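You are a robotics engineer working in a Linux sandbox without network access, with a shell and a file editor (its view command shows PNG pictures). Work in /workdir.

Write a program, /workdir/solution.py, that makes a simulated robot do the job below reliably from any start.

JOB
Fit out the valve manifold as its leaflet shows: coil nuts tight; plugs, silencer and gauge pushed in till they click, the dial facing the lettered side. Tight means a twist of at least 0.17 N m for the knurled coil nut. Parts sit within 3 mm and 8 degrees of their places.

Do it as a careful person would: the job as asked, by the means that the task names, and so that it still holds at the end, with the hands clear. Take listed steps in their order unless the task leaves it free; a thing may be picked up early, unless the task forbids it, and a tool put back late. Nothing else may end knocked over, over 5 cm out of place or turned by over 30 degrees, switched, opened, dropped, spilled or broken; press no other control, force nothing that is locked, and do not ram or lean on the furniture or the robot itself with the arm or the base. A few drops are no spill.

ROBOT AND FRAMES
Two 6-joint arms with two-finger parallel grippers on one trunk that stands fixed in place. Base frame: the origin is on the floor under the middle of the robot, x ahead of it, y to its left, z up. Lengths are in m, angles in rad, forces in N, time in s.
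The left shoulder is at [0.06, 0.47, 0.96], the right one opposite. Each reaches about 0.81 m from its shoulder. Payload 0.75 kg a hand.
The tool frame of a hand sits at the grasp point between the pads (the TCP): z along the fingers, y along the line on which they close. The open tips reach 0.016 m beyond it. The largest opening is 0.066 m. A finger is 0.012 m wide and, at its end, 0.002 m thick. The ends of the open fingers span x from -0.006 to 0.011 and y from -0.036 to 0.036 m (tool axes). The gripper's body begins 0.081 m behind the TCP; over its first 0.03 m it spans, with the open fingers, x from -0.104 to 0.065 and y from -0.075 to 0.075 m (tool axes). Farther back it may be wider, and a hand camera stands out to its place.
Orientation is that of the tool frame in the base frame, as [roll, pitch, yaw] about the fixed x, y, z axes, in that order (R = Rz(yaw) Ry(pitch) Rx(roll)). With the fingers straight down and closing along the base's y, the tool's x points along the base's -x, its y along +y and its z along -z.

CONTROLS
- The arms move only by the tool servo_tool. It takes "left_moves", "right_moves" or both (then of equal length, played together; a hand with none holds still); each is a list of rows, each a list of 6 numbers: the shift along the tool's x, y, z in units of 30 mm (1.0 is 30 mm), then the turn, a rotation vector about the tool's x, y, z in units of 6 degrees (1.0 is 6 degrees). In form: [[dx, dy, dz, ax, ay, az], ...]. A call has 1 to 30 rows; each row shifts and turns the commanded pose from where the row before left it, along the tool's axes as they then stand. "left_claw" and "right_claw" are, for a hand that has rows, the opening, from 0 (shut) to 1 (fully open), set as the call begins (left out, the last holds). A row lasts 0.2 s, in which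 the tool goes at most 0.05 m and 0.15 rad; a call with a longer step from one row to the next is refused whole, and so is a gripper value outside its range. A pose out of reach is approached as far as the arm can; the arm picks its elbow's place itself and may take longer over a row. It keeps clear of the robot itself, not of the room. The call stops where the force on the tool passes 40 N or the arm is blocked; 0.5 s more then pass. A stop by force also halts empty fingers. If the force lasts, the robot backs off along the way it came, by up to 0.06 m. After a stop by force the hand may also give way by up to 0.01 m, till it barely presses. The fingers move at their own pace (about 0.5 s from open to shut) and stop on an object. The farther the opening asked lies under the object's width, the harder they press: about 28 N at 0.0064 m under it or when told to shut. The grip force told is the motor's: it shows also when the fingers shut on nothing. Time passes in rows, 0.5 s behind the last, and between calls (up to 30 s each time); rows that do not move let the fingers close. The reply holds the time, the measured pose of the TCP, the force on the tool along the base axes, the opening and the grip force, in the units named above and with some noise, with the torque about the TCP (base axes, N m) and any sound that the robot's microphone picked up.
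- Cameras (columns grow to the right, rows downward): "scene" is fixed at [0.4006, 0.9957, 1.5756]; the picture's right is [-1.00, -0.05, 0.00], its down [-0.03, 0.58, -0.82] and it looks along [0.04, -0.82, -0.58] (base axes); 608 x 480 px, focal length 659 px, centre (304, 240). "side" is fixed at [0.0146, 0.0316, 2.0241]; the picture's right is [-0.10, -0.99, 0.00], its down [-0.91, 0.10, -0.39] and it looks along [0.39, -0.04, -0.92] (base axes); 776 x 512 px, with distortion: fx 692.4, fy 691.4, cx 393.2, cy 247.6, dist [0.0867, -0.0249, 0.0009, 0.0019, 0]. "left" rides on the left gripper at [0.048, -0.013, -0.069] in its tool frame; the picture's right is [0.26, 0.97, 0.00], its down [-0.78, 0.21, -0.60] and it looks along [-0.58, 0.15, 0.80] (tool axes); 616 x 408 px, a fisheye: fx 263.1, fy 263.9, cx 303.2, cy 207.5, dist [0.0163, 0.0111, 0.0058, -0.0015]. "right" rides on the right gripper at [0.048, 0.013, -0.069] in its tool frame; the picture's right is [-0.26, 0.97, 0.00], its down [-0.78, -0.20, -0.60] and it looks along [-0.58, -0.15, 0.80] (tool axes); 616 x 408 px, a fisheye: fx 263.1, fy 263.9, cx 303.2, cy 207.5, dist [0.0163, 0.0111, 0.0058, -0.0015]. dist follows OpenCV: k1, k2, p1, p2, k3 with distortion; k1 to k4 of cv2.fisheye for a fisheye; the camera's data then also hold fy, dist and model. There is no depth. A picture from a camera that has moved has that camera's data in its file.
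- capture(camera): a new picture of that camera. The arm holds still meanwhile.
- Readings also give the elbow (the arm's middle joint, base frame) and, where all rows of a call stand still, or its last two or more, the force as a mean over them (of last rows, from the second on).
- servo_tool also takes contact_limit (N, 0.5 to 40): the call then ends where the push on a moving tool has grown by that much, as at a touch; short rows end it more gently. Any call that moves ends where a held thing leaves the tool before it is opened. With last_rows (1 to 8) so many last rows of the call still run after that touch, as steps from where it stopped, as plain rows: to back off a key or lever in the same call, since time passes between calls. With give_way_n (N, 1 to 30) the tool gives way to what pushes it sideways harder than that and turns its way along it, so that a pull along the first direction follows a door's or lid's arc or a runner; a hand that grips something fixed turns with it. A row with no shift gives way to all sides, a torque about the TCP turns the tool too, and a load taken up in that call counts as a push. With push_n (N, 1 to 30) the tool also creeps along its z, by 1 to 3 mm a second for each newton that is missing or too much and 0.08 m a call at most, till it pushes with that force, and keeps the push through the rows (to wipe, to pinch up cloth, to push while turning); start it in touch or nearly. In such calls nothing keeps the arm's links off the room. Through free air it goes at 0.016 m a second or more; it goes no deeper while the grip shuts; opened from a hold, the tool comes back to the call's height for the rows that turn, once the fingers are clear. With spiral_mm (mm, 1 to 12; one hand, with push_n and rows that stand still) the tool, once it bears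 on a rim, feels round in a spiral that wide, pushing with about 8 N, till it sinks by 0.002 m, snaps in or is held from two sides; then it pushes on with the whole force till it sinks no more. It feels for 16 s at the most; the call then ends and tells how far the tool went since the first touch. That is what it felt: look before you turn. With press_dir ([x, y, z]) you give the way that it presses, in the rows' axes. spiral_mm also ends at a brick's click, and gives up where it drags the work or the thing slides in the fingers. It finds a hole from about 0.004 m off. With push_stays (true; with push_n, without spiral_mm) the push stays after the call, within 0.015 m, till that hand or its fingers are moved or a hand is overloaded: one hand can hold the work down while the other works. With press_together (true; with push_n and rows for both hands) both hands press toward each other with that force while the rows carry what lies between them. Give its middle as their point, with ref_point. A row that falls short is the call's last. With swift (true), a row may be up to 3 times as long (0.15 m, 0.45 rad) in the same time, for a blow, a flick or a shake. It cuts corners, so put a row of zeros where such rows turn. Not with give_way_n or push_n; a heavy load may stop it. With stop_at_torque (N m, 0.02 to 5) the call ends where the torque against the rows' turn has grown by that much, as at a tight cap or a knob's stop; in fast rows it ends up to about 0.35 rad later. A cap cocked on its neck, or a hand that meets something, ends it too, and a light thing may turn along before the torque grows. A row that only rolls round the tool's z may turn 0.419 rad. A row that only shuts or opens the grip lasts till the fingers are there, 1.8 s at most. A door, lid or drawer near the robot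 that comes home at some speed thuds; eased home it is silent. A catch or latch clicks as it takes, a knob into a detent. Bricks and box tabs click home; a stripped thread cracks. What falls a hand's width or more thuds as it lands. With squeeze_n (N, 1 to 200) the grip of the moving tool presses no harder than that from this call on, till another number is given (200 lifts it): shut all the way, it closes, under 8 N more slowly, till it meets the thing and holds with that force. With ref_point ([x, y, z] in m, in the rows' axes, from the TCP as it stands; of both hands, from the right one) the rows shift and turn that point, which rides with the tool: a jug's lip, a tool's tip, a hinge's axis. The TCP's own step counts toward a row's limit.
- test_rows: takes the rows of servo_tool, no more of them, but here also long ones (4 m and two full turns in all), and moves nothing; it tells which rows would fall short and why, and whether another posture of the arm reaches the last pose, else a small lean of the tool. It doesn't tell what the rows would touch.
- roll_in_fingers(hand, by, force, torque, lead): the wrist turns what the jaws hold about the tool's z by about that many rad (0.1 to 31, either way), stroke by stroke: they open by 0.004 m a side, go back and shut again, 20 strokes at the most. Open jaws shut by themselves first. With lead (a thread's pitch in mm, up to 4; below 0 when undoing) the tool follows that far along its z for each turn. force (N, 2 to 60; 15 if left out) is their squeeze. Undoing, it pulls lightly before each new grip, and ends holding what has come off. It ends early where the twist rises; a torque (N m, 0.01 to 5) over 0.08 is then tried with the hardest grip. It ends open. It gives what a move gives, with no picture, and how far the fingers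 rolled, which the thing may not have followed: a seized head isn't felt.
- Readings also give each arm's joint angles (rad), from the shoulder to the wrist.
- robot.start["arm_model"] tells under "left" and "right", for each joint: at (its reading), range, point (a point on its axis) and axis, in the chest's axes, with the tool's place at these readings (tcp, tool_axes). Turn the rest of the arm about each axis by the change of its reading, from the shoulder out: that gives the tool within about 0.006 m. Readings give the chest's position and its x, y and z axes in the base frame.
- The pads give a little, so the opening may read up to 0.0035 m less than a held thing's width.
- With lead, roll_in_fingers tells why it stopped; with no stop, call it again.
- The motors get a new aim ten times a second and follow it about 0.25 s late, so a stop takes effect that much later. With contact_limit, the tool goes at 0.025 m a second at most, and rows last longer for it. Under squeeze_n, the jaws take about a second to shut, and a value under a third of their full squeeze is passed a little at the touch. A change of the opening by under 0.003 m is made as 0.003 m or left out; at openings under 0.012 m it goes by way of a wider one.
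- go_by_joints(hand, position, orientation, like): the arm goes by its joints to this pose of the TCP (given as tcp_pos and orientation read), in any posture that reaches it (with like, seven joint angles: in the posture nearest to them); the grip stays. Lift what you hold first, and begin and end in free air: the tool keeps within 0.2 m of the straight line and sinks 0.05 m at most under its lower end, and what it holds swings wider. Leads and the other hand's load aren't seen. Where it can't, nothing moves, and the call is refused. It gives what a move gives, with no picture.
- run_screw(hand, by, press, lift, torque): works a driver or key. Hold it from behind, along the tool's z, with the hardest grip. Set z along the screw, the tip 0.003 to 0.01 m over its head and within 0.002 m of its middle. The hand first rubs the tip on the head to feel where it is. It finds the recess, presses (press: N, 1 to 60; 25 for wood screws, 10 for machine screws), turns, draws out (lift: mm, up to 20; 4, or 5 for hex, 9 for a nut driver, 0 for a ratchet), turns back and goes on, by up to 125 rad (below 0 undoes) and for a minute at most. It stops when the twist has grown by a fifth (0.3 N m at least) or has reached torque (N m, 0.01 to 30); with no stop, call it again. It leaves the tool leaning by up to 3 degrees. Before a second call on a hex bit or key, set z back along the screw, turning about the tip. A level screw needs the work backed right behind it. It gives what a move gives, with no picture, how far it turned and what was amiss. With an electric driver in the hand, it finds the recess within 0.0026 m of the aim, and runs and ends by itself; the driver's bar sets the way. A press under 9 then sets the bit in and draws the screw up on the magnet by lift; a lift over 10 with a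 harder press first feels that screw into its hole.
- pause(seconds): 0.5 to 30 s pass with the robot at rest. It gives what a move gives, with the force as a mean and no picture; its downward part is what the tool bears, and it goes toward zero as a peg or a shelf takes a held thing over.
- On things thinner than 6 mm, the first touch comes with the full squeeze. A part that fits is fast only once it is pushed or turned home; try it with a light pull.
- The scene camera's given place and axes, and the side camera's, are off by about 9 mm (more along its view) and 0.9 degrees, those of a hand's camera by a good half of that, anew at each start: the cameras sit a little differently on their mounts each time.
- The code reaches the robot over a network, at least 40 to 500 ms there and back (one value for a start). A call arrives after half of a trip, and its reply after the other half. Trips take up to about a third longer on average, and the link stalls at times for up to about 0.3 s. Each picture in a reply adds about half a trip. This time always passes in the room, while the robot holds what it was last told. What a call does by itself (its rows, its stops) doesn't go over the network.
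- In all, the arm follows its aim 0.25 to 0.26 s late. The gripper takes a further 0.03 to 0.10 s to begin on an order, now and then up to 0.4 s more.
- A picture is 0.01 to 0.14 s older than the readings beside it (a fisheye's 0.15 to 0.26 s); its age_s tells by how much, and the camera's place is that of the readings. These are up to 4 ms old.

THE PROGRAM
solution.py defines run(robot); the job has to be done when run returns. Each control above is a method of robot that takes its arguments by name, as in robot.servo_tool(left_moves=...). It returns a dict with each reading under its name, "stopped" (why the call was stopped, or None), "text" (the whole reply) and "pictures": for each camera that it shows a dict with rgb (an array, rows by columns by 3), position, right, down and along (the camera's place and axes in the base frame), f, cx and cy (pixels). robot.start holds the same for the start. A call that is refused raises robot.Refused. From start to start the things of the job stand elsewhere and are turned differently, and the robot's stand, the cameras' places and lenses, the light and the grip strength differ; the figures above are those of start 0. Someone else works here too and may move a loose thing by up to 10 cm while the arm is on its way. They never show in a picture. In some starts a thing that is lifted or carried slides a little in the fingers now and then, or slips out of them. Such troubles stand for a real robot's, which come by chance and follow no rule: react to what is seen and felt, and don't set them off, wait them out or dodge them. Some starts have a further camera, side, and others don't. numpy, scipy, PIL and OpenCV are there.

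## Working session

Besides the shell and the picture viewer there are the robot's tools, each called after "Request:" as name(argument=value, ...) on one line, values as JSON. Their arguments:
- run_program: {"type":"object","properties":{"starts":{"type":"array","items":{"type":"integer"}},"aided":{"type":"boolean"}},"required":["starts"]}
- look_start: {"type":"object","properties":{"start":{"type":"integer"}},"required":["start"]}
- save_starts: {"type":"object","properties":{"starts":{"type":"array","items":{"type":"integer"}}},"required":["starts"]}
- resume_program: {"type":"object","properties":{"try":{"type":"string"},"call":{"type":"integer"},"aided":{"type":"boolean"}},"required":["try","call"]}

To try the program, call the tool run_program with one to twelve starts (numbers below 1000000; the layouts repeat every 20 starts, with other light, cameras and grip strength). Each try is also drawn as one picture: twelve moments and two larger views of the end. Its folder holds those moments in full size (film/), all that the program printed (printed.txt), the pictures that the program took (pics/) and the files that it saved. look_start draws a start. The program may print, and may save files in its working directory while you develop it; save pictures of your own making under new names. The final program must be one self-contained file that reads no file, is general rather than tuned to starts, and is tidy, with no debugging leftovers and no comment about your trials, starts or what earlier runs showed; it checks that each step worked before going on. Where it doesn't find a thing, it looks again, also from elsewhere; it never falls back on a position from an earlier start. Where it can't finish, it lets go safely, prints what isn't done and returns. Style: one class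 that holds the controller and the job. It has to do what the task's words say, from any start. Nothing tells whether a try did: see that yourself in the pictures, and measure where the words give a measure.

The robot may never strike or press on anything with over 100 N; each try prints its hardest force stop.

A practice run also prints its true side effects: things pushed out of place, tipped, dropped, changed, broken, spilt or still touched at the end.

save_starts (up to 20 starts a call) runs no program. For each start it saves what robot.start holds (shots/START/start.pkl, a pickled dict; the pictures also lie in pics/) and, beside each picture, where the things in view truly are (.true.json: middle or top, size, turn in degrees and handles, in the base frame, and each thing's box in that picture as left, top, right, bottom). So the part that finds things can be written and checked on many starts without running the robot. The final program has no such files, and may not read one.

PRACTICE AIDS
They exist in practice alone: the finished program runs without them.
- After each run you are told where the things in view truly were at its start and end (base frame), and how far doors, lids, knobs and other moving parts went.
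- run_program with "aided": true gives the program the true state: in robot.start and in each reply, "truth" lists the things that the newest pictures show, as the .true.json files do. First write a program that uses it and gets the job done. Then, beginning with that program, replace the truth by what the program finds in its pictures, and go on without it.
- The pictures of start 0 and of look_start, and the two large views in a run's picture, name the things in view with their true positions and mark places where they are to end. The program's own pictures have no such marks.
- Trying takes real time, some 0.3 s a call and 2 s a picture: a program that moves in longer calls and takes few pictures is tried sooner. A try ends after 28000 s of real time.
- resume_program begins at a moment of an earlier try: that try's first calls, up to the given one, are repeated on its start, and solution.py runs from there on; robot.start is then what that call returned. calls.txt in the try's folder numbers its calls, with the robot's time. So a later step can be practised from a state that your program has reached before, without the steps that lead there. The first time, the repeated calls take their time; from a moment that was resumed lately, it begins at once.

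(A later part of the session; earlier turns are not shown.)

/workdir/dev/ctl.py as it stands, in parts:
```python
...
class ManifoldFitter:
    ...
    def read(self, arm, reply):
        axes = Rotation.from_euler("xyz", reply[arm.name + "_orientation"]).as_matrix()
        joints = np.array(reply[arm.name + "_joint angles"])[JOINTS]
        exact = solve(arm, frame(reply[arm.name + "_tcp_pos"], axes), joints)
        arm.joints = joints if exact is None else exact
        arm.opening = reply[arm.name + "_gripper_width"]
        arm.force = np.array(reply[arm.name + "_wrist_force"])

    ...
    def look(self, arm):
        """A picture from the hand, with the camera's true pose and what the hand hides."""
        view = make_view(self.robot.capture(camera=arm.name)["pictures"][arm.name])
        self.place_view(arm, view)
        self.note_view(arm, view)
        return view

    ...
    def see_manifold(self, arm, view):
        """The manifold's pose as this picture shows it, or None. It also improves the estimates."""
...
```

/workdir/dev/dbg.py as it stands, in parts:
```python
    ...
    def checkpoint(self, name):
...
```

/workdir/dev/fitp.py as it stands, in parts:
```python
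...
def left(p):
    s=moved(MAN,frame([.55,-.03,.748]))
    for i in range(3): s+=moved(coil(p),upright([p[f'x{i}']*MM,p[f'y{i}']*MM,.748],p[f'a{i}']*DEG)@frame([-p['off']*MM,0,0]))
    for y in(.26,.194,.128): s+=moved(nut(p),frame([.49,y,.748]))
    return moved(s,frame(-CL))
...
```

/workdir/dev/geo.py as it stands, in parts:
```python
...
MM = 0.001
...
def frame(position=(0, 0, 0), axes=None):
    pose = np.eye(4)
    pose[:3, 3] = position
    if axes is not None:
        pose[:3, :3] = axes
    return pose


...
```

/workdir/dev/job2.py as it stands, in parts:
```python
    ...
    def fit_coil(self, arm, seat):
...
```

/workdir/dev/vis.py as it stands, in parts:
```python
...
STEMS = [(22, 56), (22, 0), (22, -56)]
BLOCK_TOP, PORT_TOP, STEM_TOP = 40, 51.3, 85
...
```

```bash
cd /workdir/dev; cat job1.py job2.py
```

```text
    # ------------------------------------------------------------ finding the manifold

    def viewpoints(self, arm, centre):
        """Tool poses from which the hand's camera has a place on the mat in view."""
        toward, side = bearing(arm, centre), np.sign(arm.points[0, 1])
        for back, across, height, yaw, lean in ((0.09, 0, 0.19, 0, 18), (0.15, 0.06, 0.15, -35, 5),
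                                                (0.06, -0.05, 0.17, 30, 25), (0.07, 0, 0.15, 0, 25)):
            for more in np.arange(0, 0.3, 0.02):
                pose = frame(centre + turn([0, 0, toward]) @ [-back - more, across * side, height],
                             hand_axes(toward + side * yaw * DEG, lean * DEG + more))
                if self.joints_for(arm, pose, margin=0.2) is not None:
                    yield pose
                    break

    def survey(self, arm):
        """Look at the manifold from several sides, to learn the errors of the arm and its camera."""
        sights = 0
        for pose in self.viewpoints(arm, self.state[12:15].copy()):
            self.travel(arm, pose)
            view = self.look(arm)
            self.learn_mount(arm, view)
            sights += self.see_manifold(arm, view) is not None
        if sights < 2:
            raise Trouble("the %s hand's camera doesn't find the manifold" % arm.name)

    def sight_manifold(self, arm):
        """The manifold as the hand sees it from here, or else from higher up."""
        seen = self.see_manifold(arm, self.look(arm))
        for pose in self.viewpoints(arm, self.state[12:15].copy()) if seen is None else ():
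            self.travel(arm, pose)
            if self.see_manifold(arm, self.look(arm)) is not None:
                return None
        if seen is None:
            raise Trouble("the manifold is not to be seen")
        return seen

    def park(self, arm):
        side = np.sign(arm.points[0, 1])
        self.travel(arm, frame([0.36, side * 0.42, self.state[14] + 0.25], DOWN))

    # ------------------------------------------------------------ sliding the manifold

    def expect_manifold(self, pose):
        """The manifold has been moved, to about this pose."""
        self.state[[12, 13, 15]] = pose[0, 3], pose[1, 3], heading(pose)
        self.doubt += np.diag(np.r_[np.zeros(12), 0.02, 0.02, 0.0005, 0.1] ** 2)

    def haul(self, arms, start, end):
        """Take the manifold from one pose to another, leading the soft joints by the pull that it takes."""
        holds = [inverse(start) @ self.pose(arm) for arm in arms]
        way, swing = (end - start)[:2, 3], wrap(heading(end) - heading(start))
        pulls = [SLIDING_FORCE / len(arms) * np.r_[unit(way), 0] for _ in arms]
        count = int(np.linalg.norm(way) / 0.025) + 1
        for share in np.r_[0, 1:count + 1, count] / count:
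            place = upright(start[:3, 3] + np.r_[share * way, 0], heading(start) + share * swing)
            plans, rates = [], []
            for arm, hold, pull in zip(arms, holds, pulls):
                joints = self.reach(arm, place @ hold)
                motion, (low, high) = forward(arm, joints)[1], play(arm, joints)
                lead = np.where(np.linalg.solve(motion, np.r_[way, 0, 0, 0, 0]) > 0, high, low)
                aim = joints + lead + SOFTNESS * (pull @ motion[:3])
                plans.append((arm, np.linspace(arm.aim, aim, 7)[1:]))
                rates.append(motion[:3])
                arm.straining = True
            if self.drive(*plans)["stopped"]:
                break
            for arm, hold, pull, rate in zip(arms, holds, pulls, rates):
                if share == 0:
                    hold[:2, 3] = (inverse(start) @ self.pose(arm))[:2, 3]
                miss = (place @ hold - self.pose(arm))[:3, 3]
                miss[2] -= np.clip(miss[2], -2.5 * MM, 2.5 * MM)
                pull += 0.6 * np.linalg.solve(rate * SOFTNESS @ rate.T + 0.5 * MM * np.eye(3), miss)
                pull /= max(1, np.linalg.norm(pull) / (1.5 * SLIDING_FORCE))
                self.note('   miss', miss * 1000, 'pull', pull, 'dz', (place @ hold - self.pose(arm))[2, 3] * 1000)
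        for arm in arms:
            arm.straining = False
        self.drive(*[(arm, np.linspace(arm.aim, arm.joints + play(arm, arm.joints).mean(0), 4)[1:]) for arm in arms])
        shift = np.mean([self.pose(arm) - start @ hold for arm, hold in zip(arms, holds)], 0)[:3, 3]
        self.expect_manifold(frame(shift) @ start)

    def hover(self, arm, hold):
        """Bring the hand before a place on the manifold. Returns the manifold as the hand sees it."""
        for _ in range(4):
            goal = self.manifold() @ hold @ frame((0, 0, -40 * MM))
            if np.linalg.norm((goal - self.pose(arm))[:3, 3]) > 15 * MM:
                self.travel(arm, goal)
            seen = self.sight_manifold(arm)
            if seen is not None and np.linalg.norm((seen @ hold - self.pose(arm))[:3, 3]) < 60 * MM:
                return seen
        raise Trouble("the %s hand can't get to the manifold" % arm.name)

    def lies_at(self, goal):
        miss = step_of(inverse(goal) @ self.manifold())
        self.note('slide miss', miss * 1000)
        return np.abs(miss[:2]).max() < 8 * MM and abs(miss[5]) < 5 * DEG

    def slide_manifold(self, *goals, pushing=False):
        """Slide the manifold through these poses with both hands: by the fitting at either end,
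        or pushing with the fingers astride its two near corners."""
        if pushing:
            opening, holds = 24 * MM, [frame(np.array([-55, side * 93, 37]) * MM,
                                             hand_axes(-side * np.pi / 4, 35 * DEG)) for side in (1, -1)]
        else:
            opening, holds = 34 * MM, [frame(np.array([x, y + side * 3, 60]) * MM, hand_axes(-side * np.pi / 2, 35 * DEG))
                                       for (x, y, _), side in ((PORTS["P"], 1), (PORTS["R"], -1))]
        goals = list(goals)
        for _ in range(4):
            sights = []
            for arm, hold in zip(self.arms, holds):
                self.grip(arm, opening)
                sights.append(self.hover(arm, hold))
                if self.lies_at(goals[-1]) and len(sights) == 1:
                    return
            for arm, hold, seen in zip(self.arms, holds, sights):
                self.go(arm, seen @ hold @ frame((0, 0, -15 * MM)), seen @ hold, stride=0.008)
                if not pushing:
                    self.grip(arm, 0)
            while pushing or all(12 * MM < arm.opening < 23 * MM for arm in self.arms):
                self.haul(self.arms, self.manifold(), goals[0])
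                if len(goals) == 1 or np.linalg.norm((goals[0] - self.manifold())[:2, 3]) > 15 * MM:
                    break
                goals.pop(0)
            for arm in self.arms:
                self.grip(arm, opening)
                self.go(arm, self.pose(arm) @ frame((0, 0, -40 * MM)))
        raise Trouble("the manifold doesn't slide to its place")

    # ------------------------------------------------------------ finding the parts

    def spot_parts(self, arm, view, kinds):
        """Note the parts of these kinds that a picture shows on the mat."""
        for kind in kinds:
            yaws = (0,) if kind.round else np.arange(24) * 15 * DEG
            doubt = spread((15, 15, 2), (1, 1, 0.1 if kind.round else 15))
            covers = self.covers(arm, view)
            spots = likely_spots(view, kind, self.state[14] + kind.waits, covers)
            for spot in [spot for spot in spots if np.all(np.abs(spot - self.home[:3, 3])[:2] < WORK_AREA)][:6]:
                if all(np.linalg.norm(spot - part.pose[:3, 3]) > 20 * MM for part in self.loose):
                    fit = fit_part(view, kind, upright(spot, 0), doubt, covers, yaws)
                    self.note('spot', kind.name, fit.pose[:3, 3] * 1000, fit.support, fit.count)
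                    apart = all(np.linalg.norm((fit.pose - part.pose)[:2, 3]) > 20 * MM for part in self.loose)
                    if fit.support > 0.7 and apart:
                        self.loose.append(Record(kind=kind, pose=upright(fit.pose[:3, 3], heading(fit.pose))))

    def find_part(self, arm, kind, kinds):
        """The nearest loose part of this kind; if none is known, the hand looks over the mat."""
        side = np.sign(arm.points[0, 1])
        places = [self.home[:3, 3] + (x, side * y, 0) for x, y in ((0, 0.22), (-0.03, 0.1), (-0.1, 0.28), (0.08, 0.2))]
        lookouts = (pose for poses in zip(*[self.viewpoints(arm, place) for place in places]) for pose in poses)
        for _ in range(9):
            parts = [part for part in self.loose if part.kind is kind]
            if parts:
                return min(parts, key=lambda part: np.linalg.norm(part.pose[:2, 3] - arm.points[0, :2]))
            self.travel(arm, next(lookouts), OPEN)
            self.spot_parts(arm, self.look(arm), kinds)
        raise Trouble("no %s is to be seen" % kind.name)

    def sight_part(self, arm, part):
        """Look at a loose part from close by. Returns whether it is still there."""
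        view, kind = self.look(arm), part.kind
        covers = self.covers(arm, view, part)
        doubt = spread((6, 6, 2), (0.7, 0.7, 0.1 if kind.round else 6))
        fit = fit_part(view, kind, part.pose, doubt, covers, radius=24)
        self.note_fit(kind.name, view, kind.shape, inverse(view.pose) @ fit.pose, covers, fit)
        if fit.support > 0.55:
            part.pose = upright(fit.pose[:3, 3], heading(fit.pose))
        return fit.support > 0.55

    def sight_held(self, arm, view):
        """Find how the part sits in the fingers. Returns whether it is still there."""
        kind, tool = arm.held.kind, self.pose(arm)
        axes = np.kron(np.eye(2), arm.held.pose[:3, :3])
        doubt = axes.T @ spread((3, 0.4, 3), (0.5, 4, 0.5)) @ axes
        fit = fit_part(view, kind, tool @ arm.held.pose, doubt, view.covers, radius=16)
        self.note_fit('held ' + kind.name, view, kind.shape, inverse(view.pose) @ fit.pose, view.covers, fit)
        self.note('   held change', step_of(inverse(arm.held.pose) @ inverse(tool) @ fit.pose) / np.repeat([MM, DEG], 3))
        if fit.support > 0.5:
            arm.held.pose = inverse(tool) @ fit.pose
        return fit.support > 0.5

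    # ------------------------------------------------------------ taking a part

    def easiest(self, arm, kind, place, grasp, opening, obstacles):
        """Of the turns that a part may have at a place, the one that suits the arm best, and its cost."""
        options = []
        for yaw in np.arange(24) * 15 * DEG if kind.round else (0,):
            pose = place @ upright((0, 0, 0), yaw)
            joints = self.joints_for(arm, pose @ grasp, margin=0.15)
            if joints is not None and self.joints_for(arm, raised(pose @ grasp, CLEAR - 0.02), 0.03) is not None:
                options.append((abs(joints[5]) + 2 * abs(joints[3]), pose))
        best = (np.inf, None)
        for cost, pose in sorted(options, key=lambda option: option[0]):
            if cost < best[0]:
                gap = clearance(moved(hand_shape(opening), pose @ grasp), obstacles, 8 * MM)
                cost += (8 * MM - gap) / MM if gap > 1.5 * MM else np.inf
                best = min(best, (cost, pose), key=lambda option: option[0])
        return best

    def plan_grasp(self, arm, part, places, leans):
        """The best way to take the part and set it at one of the places; None if there is none."""
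        kind, plans = part.kind, []
        obstacles = self.solids(part) + moved(self.body, self.manifold())
        for lean in np.array(leans) * DEG:
            for rank, (yaw, offset, width) in enumerate(kind.grips):
                height = kind.tips + 5 * MM * np.cos(lean) + 7.8 * MM * abs(np.sin(lean))
                grasp = frame((offset, 0, height), hand_axes(yaw, lean)) @ frame((0, 0, 5 * MM - TIP))
                cost, start = self.easiest(arm, kind, part.pose, grasp, width + 14 * MM, obstacles)
                for place in places if start is not None else ():
                    more, end = self.easiest(arm, kind, place, grasp, width + 6 * MM, obstacles)
                    if end is not None:
                        plans.append(Record(cost=cost + more + 15 * abs(lean) + rank, grasp=grasp, width=width,
                                            start=start, end=end))
        return min(plans, key=lambda plan: plan.cost, default=None)

    def pick(self, arm, part, plan):
        """Take the part up. Returns whether it is in the fingers."""
        kind, part.pose = part.kind, plan.start
        above = kind.height - kind.tips + 8 * MM
        self.travel(arm, raised(part.pose @ plan.grasp, above + 10 * MM), plan.width + 14 * MM)
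        there = self.sight_part(arm, part)
        if there:
            goal = part.pose @ plan.grasp
            self.go(arm, raised(goal, above), raised(goal, 1 * MM), stride=0.01, rest=1)
            there = self.sight_part(arm, part)
        self.loose.remove(part)
        if there:
            self.settle(arm, part.pose @ plan.grasp, tolerance=1 * MM, tries=2)
            self.grip(arm, 0, rows=4)
            there = abs(arm.opening + 1.5 * MM - plan.width) < 4 * MM
        if there:
            pose = inverse(self.pose(arm)) @ part.pose
            pose[1, 3] = inverse(plan.grasp)[1, 3]
            self.note('   in hand', step_of(plan.grasp @ pose) / np.repeat([MM, DEG], 3))
            arm.held = Record(kind=kind, pose=pose, width=plan.width)
        else:
            self.grip(arm, plan.width + 14 * MM)
        self.go(arm, raised(self.pose(arm), 15 * MM), raised(self.pose(arm), 40 * MM), stride=0.01)
        return there

    def line_up(self, arm, seat, gap):
        """Hold the part just over where it first meets the manifold. Returns its seat in the room."""
        kind = arm.held.kind
        self.travel(arm, raised(self.manifold() @ seat, kind.meets + 16 * MM) @ inverse(arm.held.pose))
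        for height in (8 * MM, gap):
            view = self.look(arm)
            if not self.sight_held(arm, view):
                raise Trouble("the %s is not in the fingers" % kind.name)
            seen = self.see_manifold(arm, view)
            if seen is None:
                raise Trouble("the manifold is not to be seen")
            place = upright(apply(seen, seat[:3, 3]), heading(seen @ seat))
            self.note('   line', step_of(inverse(place) @ self.pose(arm) @ arm.held.pose) / np.repeat([MM, DEG], 3))
            self.go(arm, raised(place, kind.meets + height) @ inverse(arm.held.pose), stride=0.004, rest=1)
        self.note('   line', step_of(inverse(place) @ self.pose(arm) @ arm.held.pose) / np.repeat([MM, DEG], 3))
        return place

    def release(self, arm):
        self.grip(arm, arm.held.width + 8 * MM)
        arm.held = None
        self.go(arm, raised(self.pose(arm), 45 * MM), stride=0.015)

    def fit_coil(self, arm, seat):
        part = self.find_part(arm, COIL, (COIL, NUT))
        plan = self.plan_grasp(arm, part, [self.manifold() @ seat], (0, 10, 20, 30, 40, -10, -20))
        self.note('plan', plan.cost, step_of(plan.grasp), plan.start[:3, 3])
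        if not self.pick(arm, part, plan):
            raise Trouble('pick')
        place = self.line_up(arm, seat, 2 * MM)
        self.move(arm, raised(place, 30 * MM) @ inverse(arm.held.pose), stride=0.004)
        self.note('   line', step_of(inverse(place) @ self.pose(arm) @ arm.held.pose) / np.repeat([MM, DEG], 3))
        self.move(arm, raised(place, -1 * MM) @ inverse(arm.held.pose), stride=0.006)
        self.note('   line', step_of(inverse(place) @ self.pose(arm) @ arm.held.pose) / np.repeat([MM, DEG], 3))
        self.release(arm)
        self.fitted.append((COIL, seat))
```

```bash
cd /workdir/dev; for f in x5.py dbg.py rec.py xt.py b.py mk.sh res.sh sh.sh t1.py devtools.py; do echo "#### $f"; cat $f; done
```

```text
#### x5.py

    def work(self):
        left, right = self.arms
        for name in ("scene", "side"):
            if name in self.robot.start["pictures"]:
                view = make_view(self.robot.start["pictures"][name])
                fit = find_manifold(view, view.pose, self.body)
                if fit is not None:
                    W = view.pose @ fit.pose
                    self.state[12:] = np.r_[W[:3, 3], heading(W)]
                    break
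        self.park(left); self.survey(left); self.park(left)
        self.park(right); self.survey(right); self.park(right)
        self.home = home = self.manifold()
        self.checkpoint('a')
        self.slide_manifold(upright([0.40, home[1, 3] - 0.004, home[2, 3]], 0), upright([0.40, 0.066, home[2, 3]], 0))
        self.park(right)
        self.checkpoint('L')
        self.slide_manifold(upright([0.40, home[1, 3], home[2, 3]], 0))
        self.park(left)
        self.checkpoint('R')
        self.push_back(right, home)
        self.park(right)
#### dbg.py

    # DEBUG
    def note(self, *a):
        print(*[np.round(x, 2) if isinstance(x, (np.ndarray, float)) else x for x in a])

    def note_call(self, control, arguments, reply):
        extra = {k: v for k, v in arguments.items() if not k.endswith('_moves') and k != 'hand'}
        for arm in self.arms:
            if arm.name + '_moves' in arguments or arguments.get('hand') == arm.name:
                self.note(' #%d[%.0f]' % (len(self.robot.log) - 1, reply['time']), arm.name[0], control[:5], len(arguments.get(arm.name + '_moves', [])), extra or '', 'p', np.round(self.pose(arm)[:3, 3] * 1000, 1),
                      'F', np.round(arm.force).astype(int), 'w %.1f' % (arm.opening * 1000), 'g %.0f' % reply[arm.name + '_gripper_force'], 'Tz %.2f' % reply[arm.name + '_wrist_torque'][2], (reply['stopped'] or '')[:90],
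                      *[l for l in reply['text'].split('\n') if l.split(':')[0] not in reply and l.strip()])

    def note_fit(self, name, view, shape, pose, covers, fit):
        self.nfit = getattr(self, 'nfit', 0) + 1
        W = view.pose @ pose
        self.note('fit%03d' % self.nfit, name, 'sup', fit.support, fit.count, W[:3, 3] * 1000, turn_of(W[:3, :3]) / DEG)
        s = outline(view, shape, pose, covers)
        im = cv2.resize(np.clip(view.rgb[..., ::-1] * 1.3, 0, 255).astype(np.uint8), None, fx=2, fy=2, interpolation=cv2.INTER_CUBIC)
        for p in s.pixels:
            cv2.circle(im, (int((2 * p[0] + .5) * 16), int((2 * p[1] + .5) * 16)), 14, (0, 255, 0), -1, cv2.LINE_AA, 4)
        cv2.imwrite('fit%03d.jpg' % self.nfit, cv2.rotate(im, cv2.ROTATE_180) if view.model == 'fisheye' else im)

    def checkpoint(self, name):
        import pickle
        d = {k: v for k, v in self.__dict__.items() if k not in ('robot', 'body')}
        class P(pickle.Pickler):
            def persistent_id(s, o):
                return o.name if isinstance(o, Record) and hasattr(o, 'shape') and hasattr(o, 'name') else None
        P(open('ck_%s.pkl' % name, 'wb')).dump(d)
        print('CHECKPOINT', name, 'call', len(self.robot.log) - 1)

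    @classmethod
    def restore(cls, robot, blob):
        import pickle, base64, io
        class U(pickle.Unpickler):
            def persistent_load(s, n):
                return {k.name: k for k in (COIL, NUT, PLUG, SILENCER, GAUGE)}[n]
        self = cls.__new__(cls)
        self.__dict__.update(U(io.BytesIO(base64.b64decode(blob))).load())
        self.robot, self.body = robot, manifold_shape()
        return self

    def note_view(self, arm, view):
        import pickle
        pickle.dump(dict(i=len(self.robot.log) - 1, arm=arm.name, pose=view.pose, mount=arm.mount, opening=arm.opening, state=self.state.copy(),
                         held=arm.held and (arm.held.kind.name, arm.held.pose)), open('views.pkl', 'ab'))
#### rec.py


import pickle, traceback, time
np.set_printoptions(suppress=True, linewidth=200)
class Rec:
    def __init__(s, r):
        s.r = r; s.start = r.start; s.Refused = r.Refused; s.log = [('start', {}, r.start)]
    def __getattr__(s, n):
        def f(**kw):
            o = getattr(s.r, n)(**kw); s.log.append((n, kw, o)); return o
        return f
_run = run
def run(robot):
    r = Rec(robot)
    try: _run(r)
    except Exception: print(traceback.format_exc()[-600:])
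    pickle.dump(r.log, open('log.pkl', 'wb'))
    print('-' * 2100)
#### xt.py


def run(robot):
    ManifoldFitter(robot).work()
#### b.py
self.loose = []
for x, y in STEMS[::-1]:
    self.fit_coil(left, frame(np.array([x, y, BLOCK_TOP]) * MM))
self.see_manifold(left, self.look(left))
self.checkpoint('C')
#### mk.sh
cd /workdir/dev; cat geo.py vis.py det.py kin.py > core.py
if [ -n "$1" ]; then cat core.py ctl.py dbg.py "$@" rec.py > ../solution.py; fi
#### res.sh
# usage: res.sh RUN CHECKPOINT BODYFILE files...   (BODYFILE: body of run(), with `self`)
cd /workdir/dev
run=$1; ck=$2; body=$3; shift 3
{ echo; echo; echo "def run(robot):"; echo "    self = ManifoldFitter.restore(robot, '$(base64 -w0 ../runs/$run/ck_$ck.pkl)')"; echo "    left, right = self.arms"; sed 's/^/    /' $body; } > /tmp/tail.py
sh mk.sh "$@" /tmp/tail.py
python3 -c "import ast;ast.parse(open('/workdir/solution.py').read())"
grep "CHECKPOINT $ck " ../runs/$run/printed.txt
#### sh.sh
# show a run's printout
grep -v "^absorb\|^mount\|^ *$\|^----" /workdir/runs/$1*/printed.txt | sed -n "${2:-1,\$}p" | cut -c1-${3:-140}
#### t1.py
from devtools import *
import sys,time
ims=[]
for v in run_views(sys.argv[1]):
    st=v.meta['state']; M=upright(st[12:15],st[15]); cov=v.covers+moved(manifold_shape(),inverse(v.pose)@M)
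    seens=[]; t=time.time(); print(v.meta['arm'],v.meta['i'])
    for kind in ((COIL,NUT) if v.meta['arm']=='left' else (PLUG,SILENCER,GAUGE)):
        sp=likely_spots(v,kind,st[14]+kind.waits,cov)
        sp=[p for p in sp if 0.35<p[0]<0.70 and abs(p[1])<0.42][:8]
        r=[]
        for p in sp:
            f=fit_part(v,kind,upright(p,0),spread((10,10,2),(1,1,0.1 if kind.round else 15)),cov,(0,) if kind.round else np.arange(24)*15*DEG)
            r.append('(%.0f %.0f %.0f %.0f|%.2f %d)'%(*f.pose[:3,3]*1000,heading(f.pose)/DEG,f.support,f.count))
            if f.support>0.5: seens.append(outline(v,kind.shape,inverse(v.pose)@f.pose,cov))
        print('  ',kind.name[:6],*r)
    print('   t %.1f'%(time.time()-t))
    ims.append(draw(v,seens,sc=1.3 if 0 else 2))
tile([cv2.resize(i,None,fx=.65,fy=.65,interpolation=cv2.INTER_AREA) for i in (ims[0],ims[3],ims[4],ims[7])],'/tmp/m.png')
#### devtools.py
from core import *
import json, pickle
np.set_printoptions(precision=2,suppress=True,linewidth=170)
def load(path):
    p=json.load(open(path[:-4]+'.json')); p['rgb']=cv2.imread(path)[...,::-1]
    return make_view(p)
COL=[(255,255,0),(0,255,0),(0,255,255),(255,255,255),(255,0,255),(0,128,255)]
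def draw(view,seens,sc=3,gain=1.0,rot=True,crop=None):
    im=cv2.resize(np.clip(view.rgb[...,::-1]*gain,0,255).astype(np.uint8),None,fx=sc,fy=sc,interpolation=cv2.INTER_CUBIC)
    for s in seens:
        for p,t in zip(s.pixels,s.tints):
            q=(p+0.5)*sc-0.5
            cv2.circle(im,(int(round(q[0]*16)),int(round(q[1]*16))),14,COL[t],-1,cv2.LINE_AA,4)
    if crop is not None:
        P=np.vstack([s.pixels for s in seens]); a=np.maximum(P.min(0)-crop,0); b=np.minimum(P.max(0)+crop,view.size)
        im=im[int(a[1]*sc):int(b[1]*sc),int(a[0]*sc):int(b[0]*sc)]
    return cv2.rotate(im,cv2.ROTATE_180) if rot and view.model=='fisheye' else im
def tile(ims,out,cols=2):
    H=max(i.shape[0] for i in ims);W=max(i.shape[1] for i in ims)
    ims=[cv2.copyMakeBorder(i,0,H-i.shape[0],0,W-i.shape[1],0) for i in ims]
    while len(ims)%cols: ims.append(ims[0]*0)
    cv2.imwrite(out,np.vstack([np.hstack(ims[i:i+cols]) for i in range(0,len(ims),cols)]))
def bundle(make,par,views,poses,free,reaches=(6,4,3,2,2),covers=None,verbose=True,posesig=None,extra=None):
    """joint fit of shape parameters and poses (object in camera frame)"""
    par=dict(par); poses=list(poses); p0=list(poses)
    for reach in reaches:
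        sh=make(par); n=len(free); N=n+6*len(views); H=np.zeros((N,N)); g=np.zeros(N); rs=[]
        E0=np.vstack([s.edges for s in sh]); dE=[]
        for k in free:
            for eps in (1e-3,-1e-3):
                E=np.vstack([s.edges for s in make({**par,k:par[k]+eps})])
                if len(E)==len(E0): break
            dE.append((E[:,:3]-E0[:,:3])/eps)
        from scipy.spatial import cKDTree
        tr=cKDTree(E0[:,:3])
        for i,(v,T) in enumerate(zip(views,poses)):
            s=outline(v,sh,T,covers[i] if covers else ()); off,w=match_edges(v,s,reach); idx=tr.query(s.points)[1]
            w=w*np.clip(1-(off/(reach+0.5))**2,0,1)**2/(1+(off/1.0)**2)
            J=np.zeros((len(off),N))
            for j in range(n): J[:,j]=np.sum((project(v,apply(T,s.points+dE[j][idx]*0.01))-s.pixels)*s.normals,1)/0.01
            for j in range(6):
                d=np.zeros(6);d[j]=1e-5
                J[:,n+6*i+j]=np.sum((project(v,apply(T@nudge(d),s.points))-s.pixels)*s.normals,1)/1e-5
            H+=J.T@(J*w[:,None]); g+=J.T@(w*off); rs.append((np.sqrt((w*off**2).sum()/w.sum()),np.mean((w>0.1)&(abs(off)<1))))
            if posesig is not None:
                sl=slice(n+6*i,n+6*i+6); W=np.diag(1/np.array(posesig)**2); H[sl,sl]+=W; g[sl]-=W@step_of(inverse(p0[i])@T)
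        H[np.arange(n),np.arange(n)]+=0.5
        d=np.linalg.solve(H+1e-3*np.eye(N),g)
        for j,k in enumerate(free): par[k]+=d[j]
        poses=[T@nudge(d[n+6*i:n+6*i+6]) for i,T in enumerate(poses)]
    if verbose: print(np.array(rs).T); print({k:round(float(par[k]),2) for k in free})
    return par,poses
def run_views(run):
    import glob
    d=glob.glob('/workdir/runs/%s*'%run)[0]
    log=pickle.load(open(d+'/log.pkl','rb')); f=open(d+'/views.pkl','rb'); out=[]
    while True:
        try: m=pickle.load(f)
        except EOFError: return out
        v=make_view(log[m['i']][2]['pictures'][m['arm']]); v.pose=m['pose']; v.meta=m
        v.covers=moved(finger_shape(m['opening']),m['mount']); out.append(v)
```

View /workdir/start0/pics/000_scene.png

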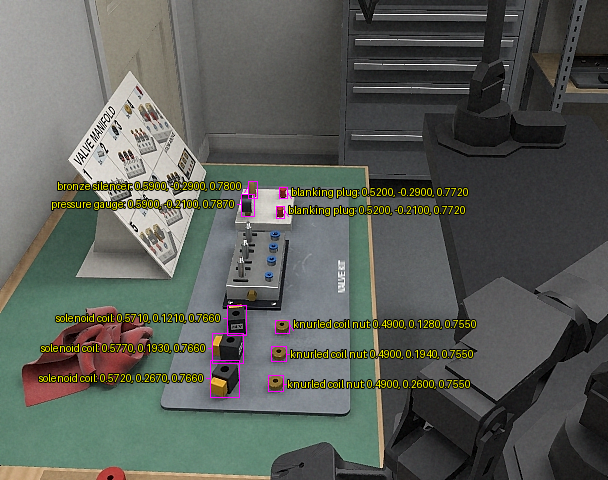

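```bash
cd /workdir/dev; python3 - <<'E'
import re
s=open('job2.py').read()
s=s.replace("self.loose.remove(part)","self.loose = [other for other in self.loose if other is not part]")
open('job2.py','w').write(s)
E
sh res.sh 012_start6 L b.py job1.py job2.py; cat ../shots/0/pics/*scene*.true.json | head -60
```

```text
CHECKPOINT L call 54
{"time_s": 0.0, "things": [{"name": "solenoid coil", "centre": [0.572, 0.267, 0.766], "size": [0.03, 0.046, 0.037], "yaw": -20.0, "tilt": 0, "foot_top_z": [0.748, 0.785], "box": [210, 360, 239, 397]}, {"name": "solenoid coil", "centre": [0.577, 0.193, 0.766], "size": [0.03, 0.046, 0.037], "yaw": -98.0, "tilt": 0, "foot_top_z": [0.748, 0.785], "box": [212, 333, 243, 363]}, {"name": "solenoid coil", "centre": [0.571, 0.121, 0.766], "size": [0.03, 0.046, 0.037], "yaw": -170.0, "tilt": 0, "foot_top_z": [0.748, 0.785], "box": [227, 305, 246, 335]}, {"name": "knurled coil nut", "centre": [0.49, 0.26, 0.755], "size": [0.023, 0.023, 0.014], "yaw": -90.0, "tilt": 0, "foot_top_z": [0.748, 0.762], "box": [268, 375, 283, 391]}, {"name": "knurled coil nut", "centre": [0.49, 0.194, 0.755], "size": [0.023, 0.023, 0.014], "yaw": -90.0, "tilt": 0, "foot_top_z": [0.748, 0.762], "box": [271, 346, 286, 361]}, {"name": "knurled coil nut", "centre": [0.49, 0.128, 0.755], "size": [0.023, 0.023, 0.014], "yaw": -90.0, "tilt": 0, "foot_top_z": [0.748, 0.762], "box": [275, 320, 289, 333]}, {"name": "pressure gauge", "centre": [0.59, -0.21, 0.787], "size": [0.04, 0.022, 0.061], "yaw": -90.0, "tilt": 0, "foot_top_z": [0.757, 0.818], "box": [241, 194, 254, 216]}, {"name": "blanking plug", "centre": [0.52, -0.21, 0.772], "size": [0.016, 0.016, 0.031], "yaw": -90.0, "tilt": 0, "foot_top_z": [0.757, 0.788], "box": [276, 206, 284, 218]}, {"name": "blanking plug", "centre":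 [0.52, -0.29, 0.772], "size": [0.016, 0.016, 0.031], "yaw": -90.0, "tilt": 0, "foot_top_z": [0.757, 0.788], "box": [279, 187, 287, 198]}, {"name": "bronze silencer", "centre": [0.59, -0.29, 0.78], "size": [0.019, 0.019, 0.047], "yaw": -90.0, "tilt": 0, "foot_top_z": [0.757, 0.804], "box": [248, 181, 257, 198]}]}
```

Request:
resume_program(try="012_start6", call=54)

```text
start 6: the program ran to its end; ended at 157 s after 11 calls; force stops 0; side effects: none; picture: runs/017_start6/film.png
truly, at the start (base frame, m): solenoid coil middle [0.572, 0.267, 0.766], turned -20.0 degrees; solenoid coil middle [0.577, 0.193, 0.766], turned -98.0 degrees; solenoid coil middle [0.571, 0.121, 0.766], turned -170.0 degrees; knurled coil nut middle [0.49, 0.26, 0.755], turned -90.0 degrees; knurled coil nut middle [0.49, 0.194, 0.755], turned -90.0 degrees; knurled coil nut middle [0.49, 0.128, 0.755], turned -90.0 degrees; pressure gauge middle [0.59, -0.21, 0.787], turned -90.0 degrees; blanking plug middle [0.52, -0.21, 0.772], turned -90.0 degrees; blanking plug middle [0.52, -0.29, 0.772], turned -90.0 degrees; bronze silencer middle [0.59, -0.29, 0.78], turned -90.0 degrees; valve manifold middle [0.55, -0.03, 0.79], turned -90.0 degrees; valve kit board middle [0.52, -0.03, 0.754], turned -90.0 degrees
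truly, at the end (base frame, m): solenoid coil middle [0.555, 0.235, 0.766], turned -12.0 degrees; solenoid coil middle [0.576, 0.193, 0.766], turned -96.0 degrees; solenoid coil middle [0.571, 0.122, 0.766], turned -170.0 degrees; knurled coil nut middle [0.489, 0.261, 0.755], turned -90.0 degrees; knurled coil nut middle [0.489, 0.195, 0.755], turned -90.0 degrees; knurled coil nut middle [0.489, 0.129, 0.755], turned -90.0 degrees; pressure gauge middle [0.589, -0.21, 0.787], turned -90.0 degrees; blanking plug middle [0.519, -0.209, 0.772], turned -90.0 degrees; blanking plug middle [0.519, -0.289, 0.772], turned -90.0 degrees; bronze silencer middle [0.589, -0.29, 0.78], turned -90.0 degrees; valve manifold middle [0.394, 0.061, 0.79], turned -92.0 degrees; towel middle [0.796, 0.195, 0.759], its own corners [[0.779, 0.186, 0.741], [0.737, 0.111, 0.752], [0.846, 0.11, 0.741], [0.881, 0.313, 0.741]], 25% lying open; sliding jaw middle [0.61, 0.478, 0.751], turned 92.0 degrees; clamping knob middle [0.697, 0.458, 0.758], turned -90.0 degrees; valve kit board middle [0.519, -0.029, 0.754], turned -90.0 degrees; fixed jaw middle [0.61, 0.542, 0.751], turned 92.0 degrees
solution.py", line 740, in travel
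    self.go(arm, *corners, goal, rest=1, **claw)
    ~~~~~~~^^^^^^^^^^^^^^^^^^^^^^^^^^^^^^^^^^^^^
  File "solution.py", line 719, in go
    raise Trouble("the %s arm was stopped: %s" % (arm.name, reply["stopped"]))
<run_path>.Trouble: the left arm was stopped: stopped in row 6 (left hand): the held thing left the tool; the commanded pose is now the measured one

-------------------------------------------------------------------------------------------------------------------------------------------------------------------------------------------------------------------------------------------------------------------------------------------------------------------------------------------------------------------------------------------------------------------------------------------------------------------------------------------------------------------------------------------------------------------------------------------------------------------------------------------------------------------------------------------------------------------------------------------------------------------------------------------------------------------------------------------------------------------------------------------------------------------------------------------------------------------------------------------------------------------------------------------------------------------------------------------------------------------------------------------------------------------------------------------------------------------------------------------------------------------------------------------------------------------------------------------------------------------------------------------------------------------------------------------------------------------------------------------------------------------------------------------------------------------------------------------------------------------------------------------------------------------------------------------------------------------------------------------------------------------------------------------------------------------------------------------------------------------------------------------------------------------------------------------------------------------------------------------------------------------------------------------------------------------------------------------------------------------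-----------------------------------------------------------------
```

```bash
cd /workdir/dev; sh sh.sh 017 1,60 170; cat ../runs/017_start6/calls.txt | tail -14 | cut -c1-200
```

```text
 #1[133] l servo 17 {'left_claw': 1.0} p [476.6 241.1 935.4] F [-11   6  -2] w 65.6 g 0 Tz -0.02 
spot coil [575.75 133.76 743.25] 0.99 168
spot coil [574.54 200.38 744.15] 1.0 170
spot coil [573.59 266.29 744.67] 0.93 185
spot coil [435.65 165.37 744.49] 0.45 86
spot coil [738.59 239.22 745.04] 0.27 182
spot coil [498.31 130.33 744.7 ] 0.16 170
spot coil nut [494.41 199.71 744.52] 0.81 141
spot coil nut [495.65 132.58 742.65] 0.89 138
spot coil nut [493.92 265.94 745.73] 0.91 142
plan 8.76 [-0.    0.    0.03  0.    2.97  0.  ] [0.57 0.27 0.74]
 #3[143] l servo 19 {'left_claw': 0.6590909090909092} p [573.6 262.8 815.3] F [ 4 -2  4] w 43.7 g 0 Tz 0.06 
fit012 coil sup 0.98 170 [573.51 266.98 745.28] [ 0.08 -0.08 70.44]
 #5[146] l servo 5  p [571.3 265.8 776. ] F [ 4 -2  4] w 43.7 g 0 Tz 0.03 
fit013 coil sup 0.92 167 [573.4  266.87 745.3 ] [-0.06  0.05 70.48]
settle [0.24 1.63 2.95] [-0.4  -0.13  0.3 ]
 #7[148] l servo 2  p [571.7 265.4 774.8] F [ 4 -1 -6] w 43.7 g 0 Tz -0.04 
settle [0.7  1.13 4.1 ] [-0.28  0.05 -0.09]
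 #8[150] l servo 2  p [573.2 265.4 777.7] F [ 2 -1 -6] w 43.7 g 0 Tz 0.02 
 #9[152] l servo 4 {'left_claw': 0.0} p [573.7 265.6 778.9] F [ 2 -1  0] w 29.4 g 33 Tz -0.02 
   in hand [-0.88  0.    0.15  0.07 -0.02  0.19]
 #10[154] l servo 5  p [572.6 266.1 815.4] F [-1  1 -8] w 29.4 g 33 Tz -0.04 
 #11[156] l servo 17  p [549.2 226.1 889.9] F [-15   8  -3] w 0.0 g 26 Tz -0.11 stopped in row 6 (left hand): the held thing left the tool; the commanded pose is now the 
lf.travel(arm, raised(self.manifold() @ seat, kind.meets + 16 * MM) @ inverse(arm.held.pose))
    ~~~~~~~~~~~^^^^^^^^^^^^^^^^^^^^^^^^^^^^^^^^^^^^^^^^^^^^^^^^^^^^^^^^^^^^^^^^^^^^^^^^^^^^^^^^^^^^
  File "solution.py", line 740, in travel
    self.go(arm, *corners, goal, rest=1, **claw)
    ~~~~~~~^^^^^^^^^^^^^^^^^^^^^^^^^^^^^^^^^^^^^
  File "solution.py", line 719, in go
    raise Trouble("the %s arm was stopped: %s" % (arm.name, reply["stopped"]))
<run_path>.Trouble: the left arm was stopped: stopped in row 6 (left hand): the held thing left the tool; the commanded pose is now the measured one
52 122.2 s servo_tool
53 122.7 s capture
54 128.6 s servo_tool
55 133.4 s servo_tool
56 134.0 s capture
57 142.7 s servo_tool
58 143.2 s capture
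59 145.8 s servo_tool
60 146.4 s capture
61 148.4 s servo_tool
62 150.0 s servo_tool
63 151.9 s servo_tool
64 154.0 s servo_tool
65 156.4 s servo_tool
```

View /workdir/runs/017_start6/film.png

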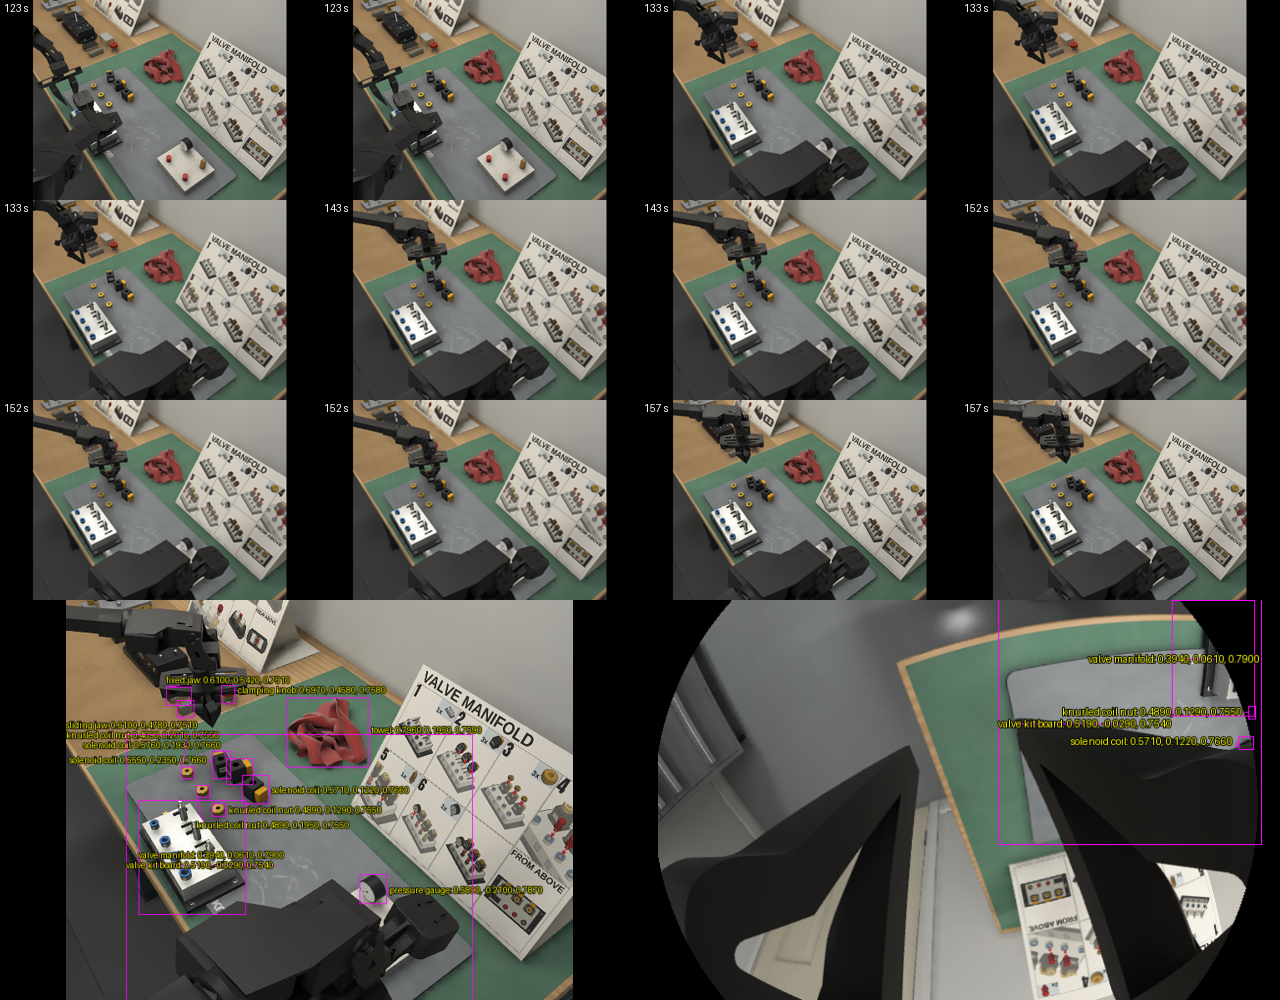

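```bash
cd /workdir/dev; cat > b.py <<'E'
self.loose = []
for x, y in STEMS[::-1]:
    for attempt in range(3):
        try:
            self.fit_coil(left, frame(np.array([x, y, BLOCK_TOP]) * MM))
            break
        except Trouble as t:
            print('TROUBLE', t)
            if left.opening > 0.003: raise
            left.held = None; self.loose = []
self.see_manifold(left, self.look(left))
self.checkpoint('C')
E
sh res.sh 012_start6 L b.py job1.py job2.py
```

```text
CHECKPOINT L call 54
```

Request:
resume_program(try="012_start6", call=54)

```text
start 6: the program ran to its end; ended at 267 s after 64 calls; force stops 0; side effects: none; picture: runs/018_start6/film.png
truly, at the start (base frame, m): solenoid coil middle [0.572, 0.267, 0.766], turned -20.0 degrees; solenoid coil middle [0.577, 0.193, 0.766], turned -98.0 degrees; solenoid coil middle [0.571, 0.121, 0.766], turned -170.0 degrees; knurled coil nut middle [0.49, 0.26, 0.755], turned -90.0 degrees; knurled coil nut middle [0.49, 0.194, 0.755], turned -90.0 degrees; knurled coil nut middle [0.49, 0.128, 0.755], turned -90.0 degrees; pressure gauge middle [0.59, -0.21, 0.787], turned -90.0 degrees; blanking plug middle [0.52, -0.21, 0.772], turned -90.0 degrees; blanking plug middle [0.52, -0.29, 0.772], turned -90.0 degrees; bronze silencer middle [0.59, -0.29, 0.78], turned -90.0 degrees; valve manifold middle [0.55, -0.03, 0.79], turned -90.0 degrees; valve kit board middle [0.52, -0.03, 0.754], turned -90.0 degrees
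truly, at the end (base frame, m): solenoid coil middle [0.421, 0.003, 0.806], turned -92.0 degrees; solenoid coil middle [0.423, 0.059, 0.811], turned -102.0 degrees; solenoid coil middle [0.425, 0.116, 0.806], turned -91.0 degrees; knurled coil nut middle [0.489, 0.261, 0.755], turned -90.0 degrees; knurled coil nut middle [0.489, 0.195, 0.755], turned -90.0 degrees; knurled coil nut middle [0.489, 0.129, 0.755], turned -90.0 degrees; pressure gauge middle [0.589, -0.209, 0.787], turned -90.0 degrees; blanking plug middle [0.519, -0.209, 0.772], turned -90.0 degrees; blanking plug middle [0.519, -0.289, 0.772], turned -90.0 degrees; bronze silencer middle [0.589, -0.289, 0.78], turned -90.0 degrees; valve manifold middle [0.394, 0.061, 0.79], turned -92.0 degrees; valve kit board middle [0.519, -0.029, 0.754], turned -90.0 degrees; towel middle [0.796, 0.195, 0.759], its own corners [[0.779, 0.186, 0.741], [0.737, 0.111, 0.752], [0.846, 0.11, 0.741], [0.881, 0.313, 0.741]], 25% lying open; sliding jaw middle [0.61, 0.478, 0.751], turned 92.0 degrees
04  0.28  0.69 -0.06 -0.19  0.38]
 #62[264] l servo 2 {'left_claw': 0.5681818181818182} p [420.9 119.7 820.3] F [ 3 -3  4] w 37.3 g 0 Tz 0.14 
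 #63[266] l servo 4  p [420.6 120.7 860.9] F [-1  1 -7] w 37.3 g 0 Tz -0.08 
fit032 manifold sup 0.77 225 [400.21  63.85 746.  ] [-0.22  0.4  -1.43]
absorb 1.43 [ -1.56   3.07   5.07 -28.73 -19.86 -37.95] [400.55  64.34 745.4  -23.39]
CHECKPOINT C call 64
------------------------------------------------------------------------------------------------------------------------------------------------------------------------------------------------------------------------------------------------------------------------------------------------------------------------------------------------------------------------------------------------------------------------------------------------------------------------------------------------------------------------------------------------------------------------------------------------------------------------------------------------------------------------------------------------------------------------------------------------------------------------------------------------------------------------------------------------------------------------------------------------------------------------------------------------------------------------------------------------------------------------------------------------------------------------------------------------------------------------------------------------------------------------------------------------------------------------------------------------------------------------------------------------------------------------------------------------------------------------------------------------------------------------------------------------------------------------------------------------------------------------------------------------------------------------------------------------------------------------------------------------------------------------------------------------------------------------------------------------------------------------------------------------------------------------------------------------------------------------------------------------------------------------------------------------------------------------------------------------------------------------------------------------------------------------------------------------------------------------------------------------------------------------------------
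```

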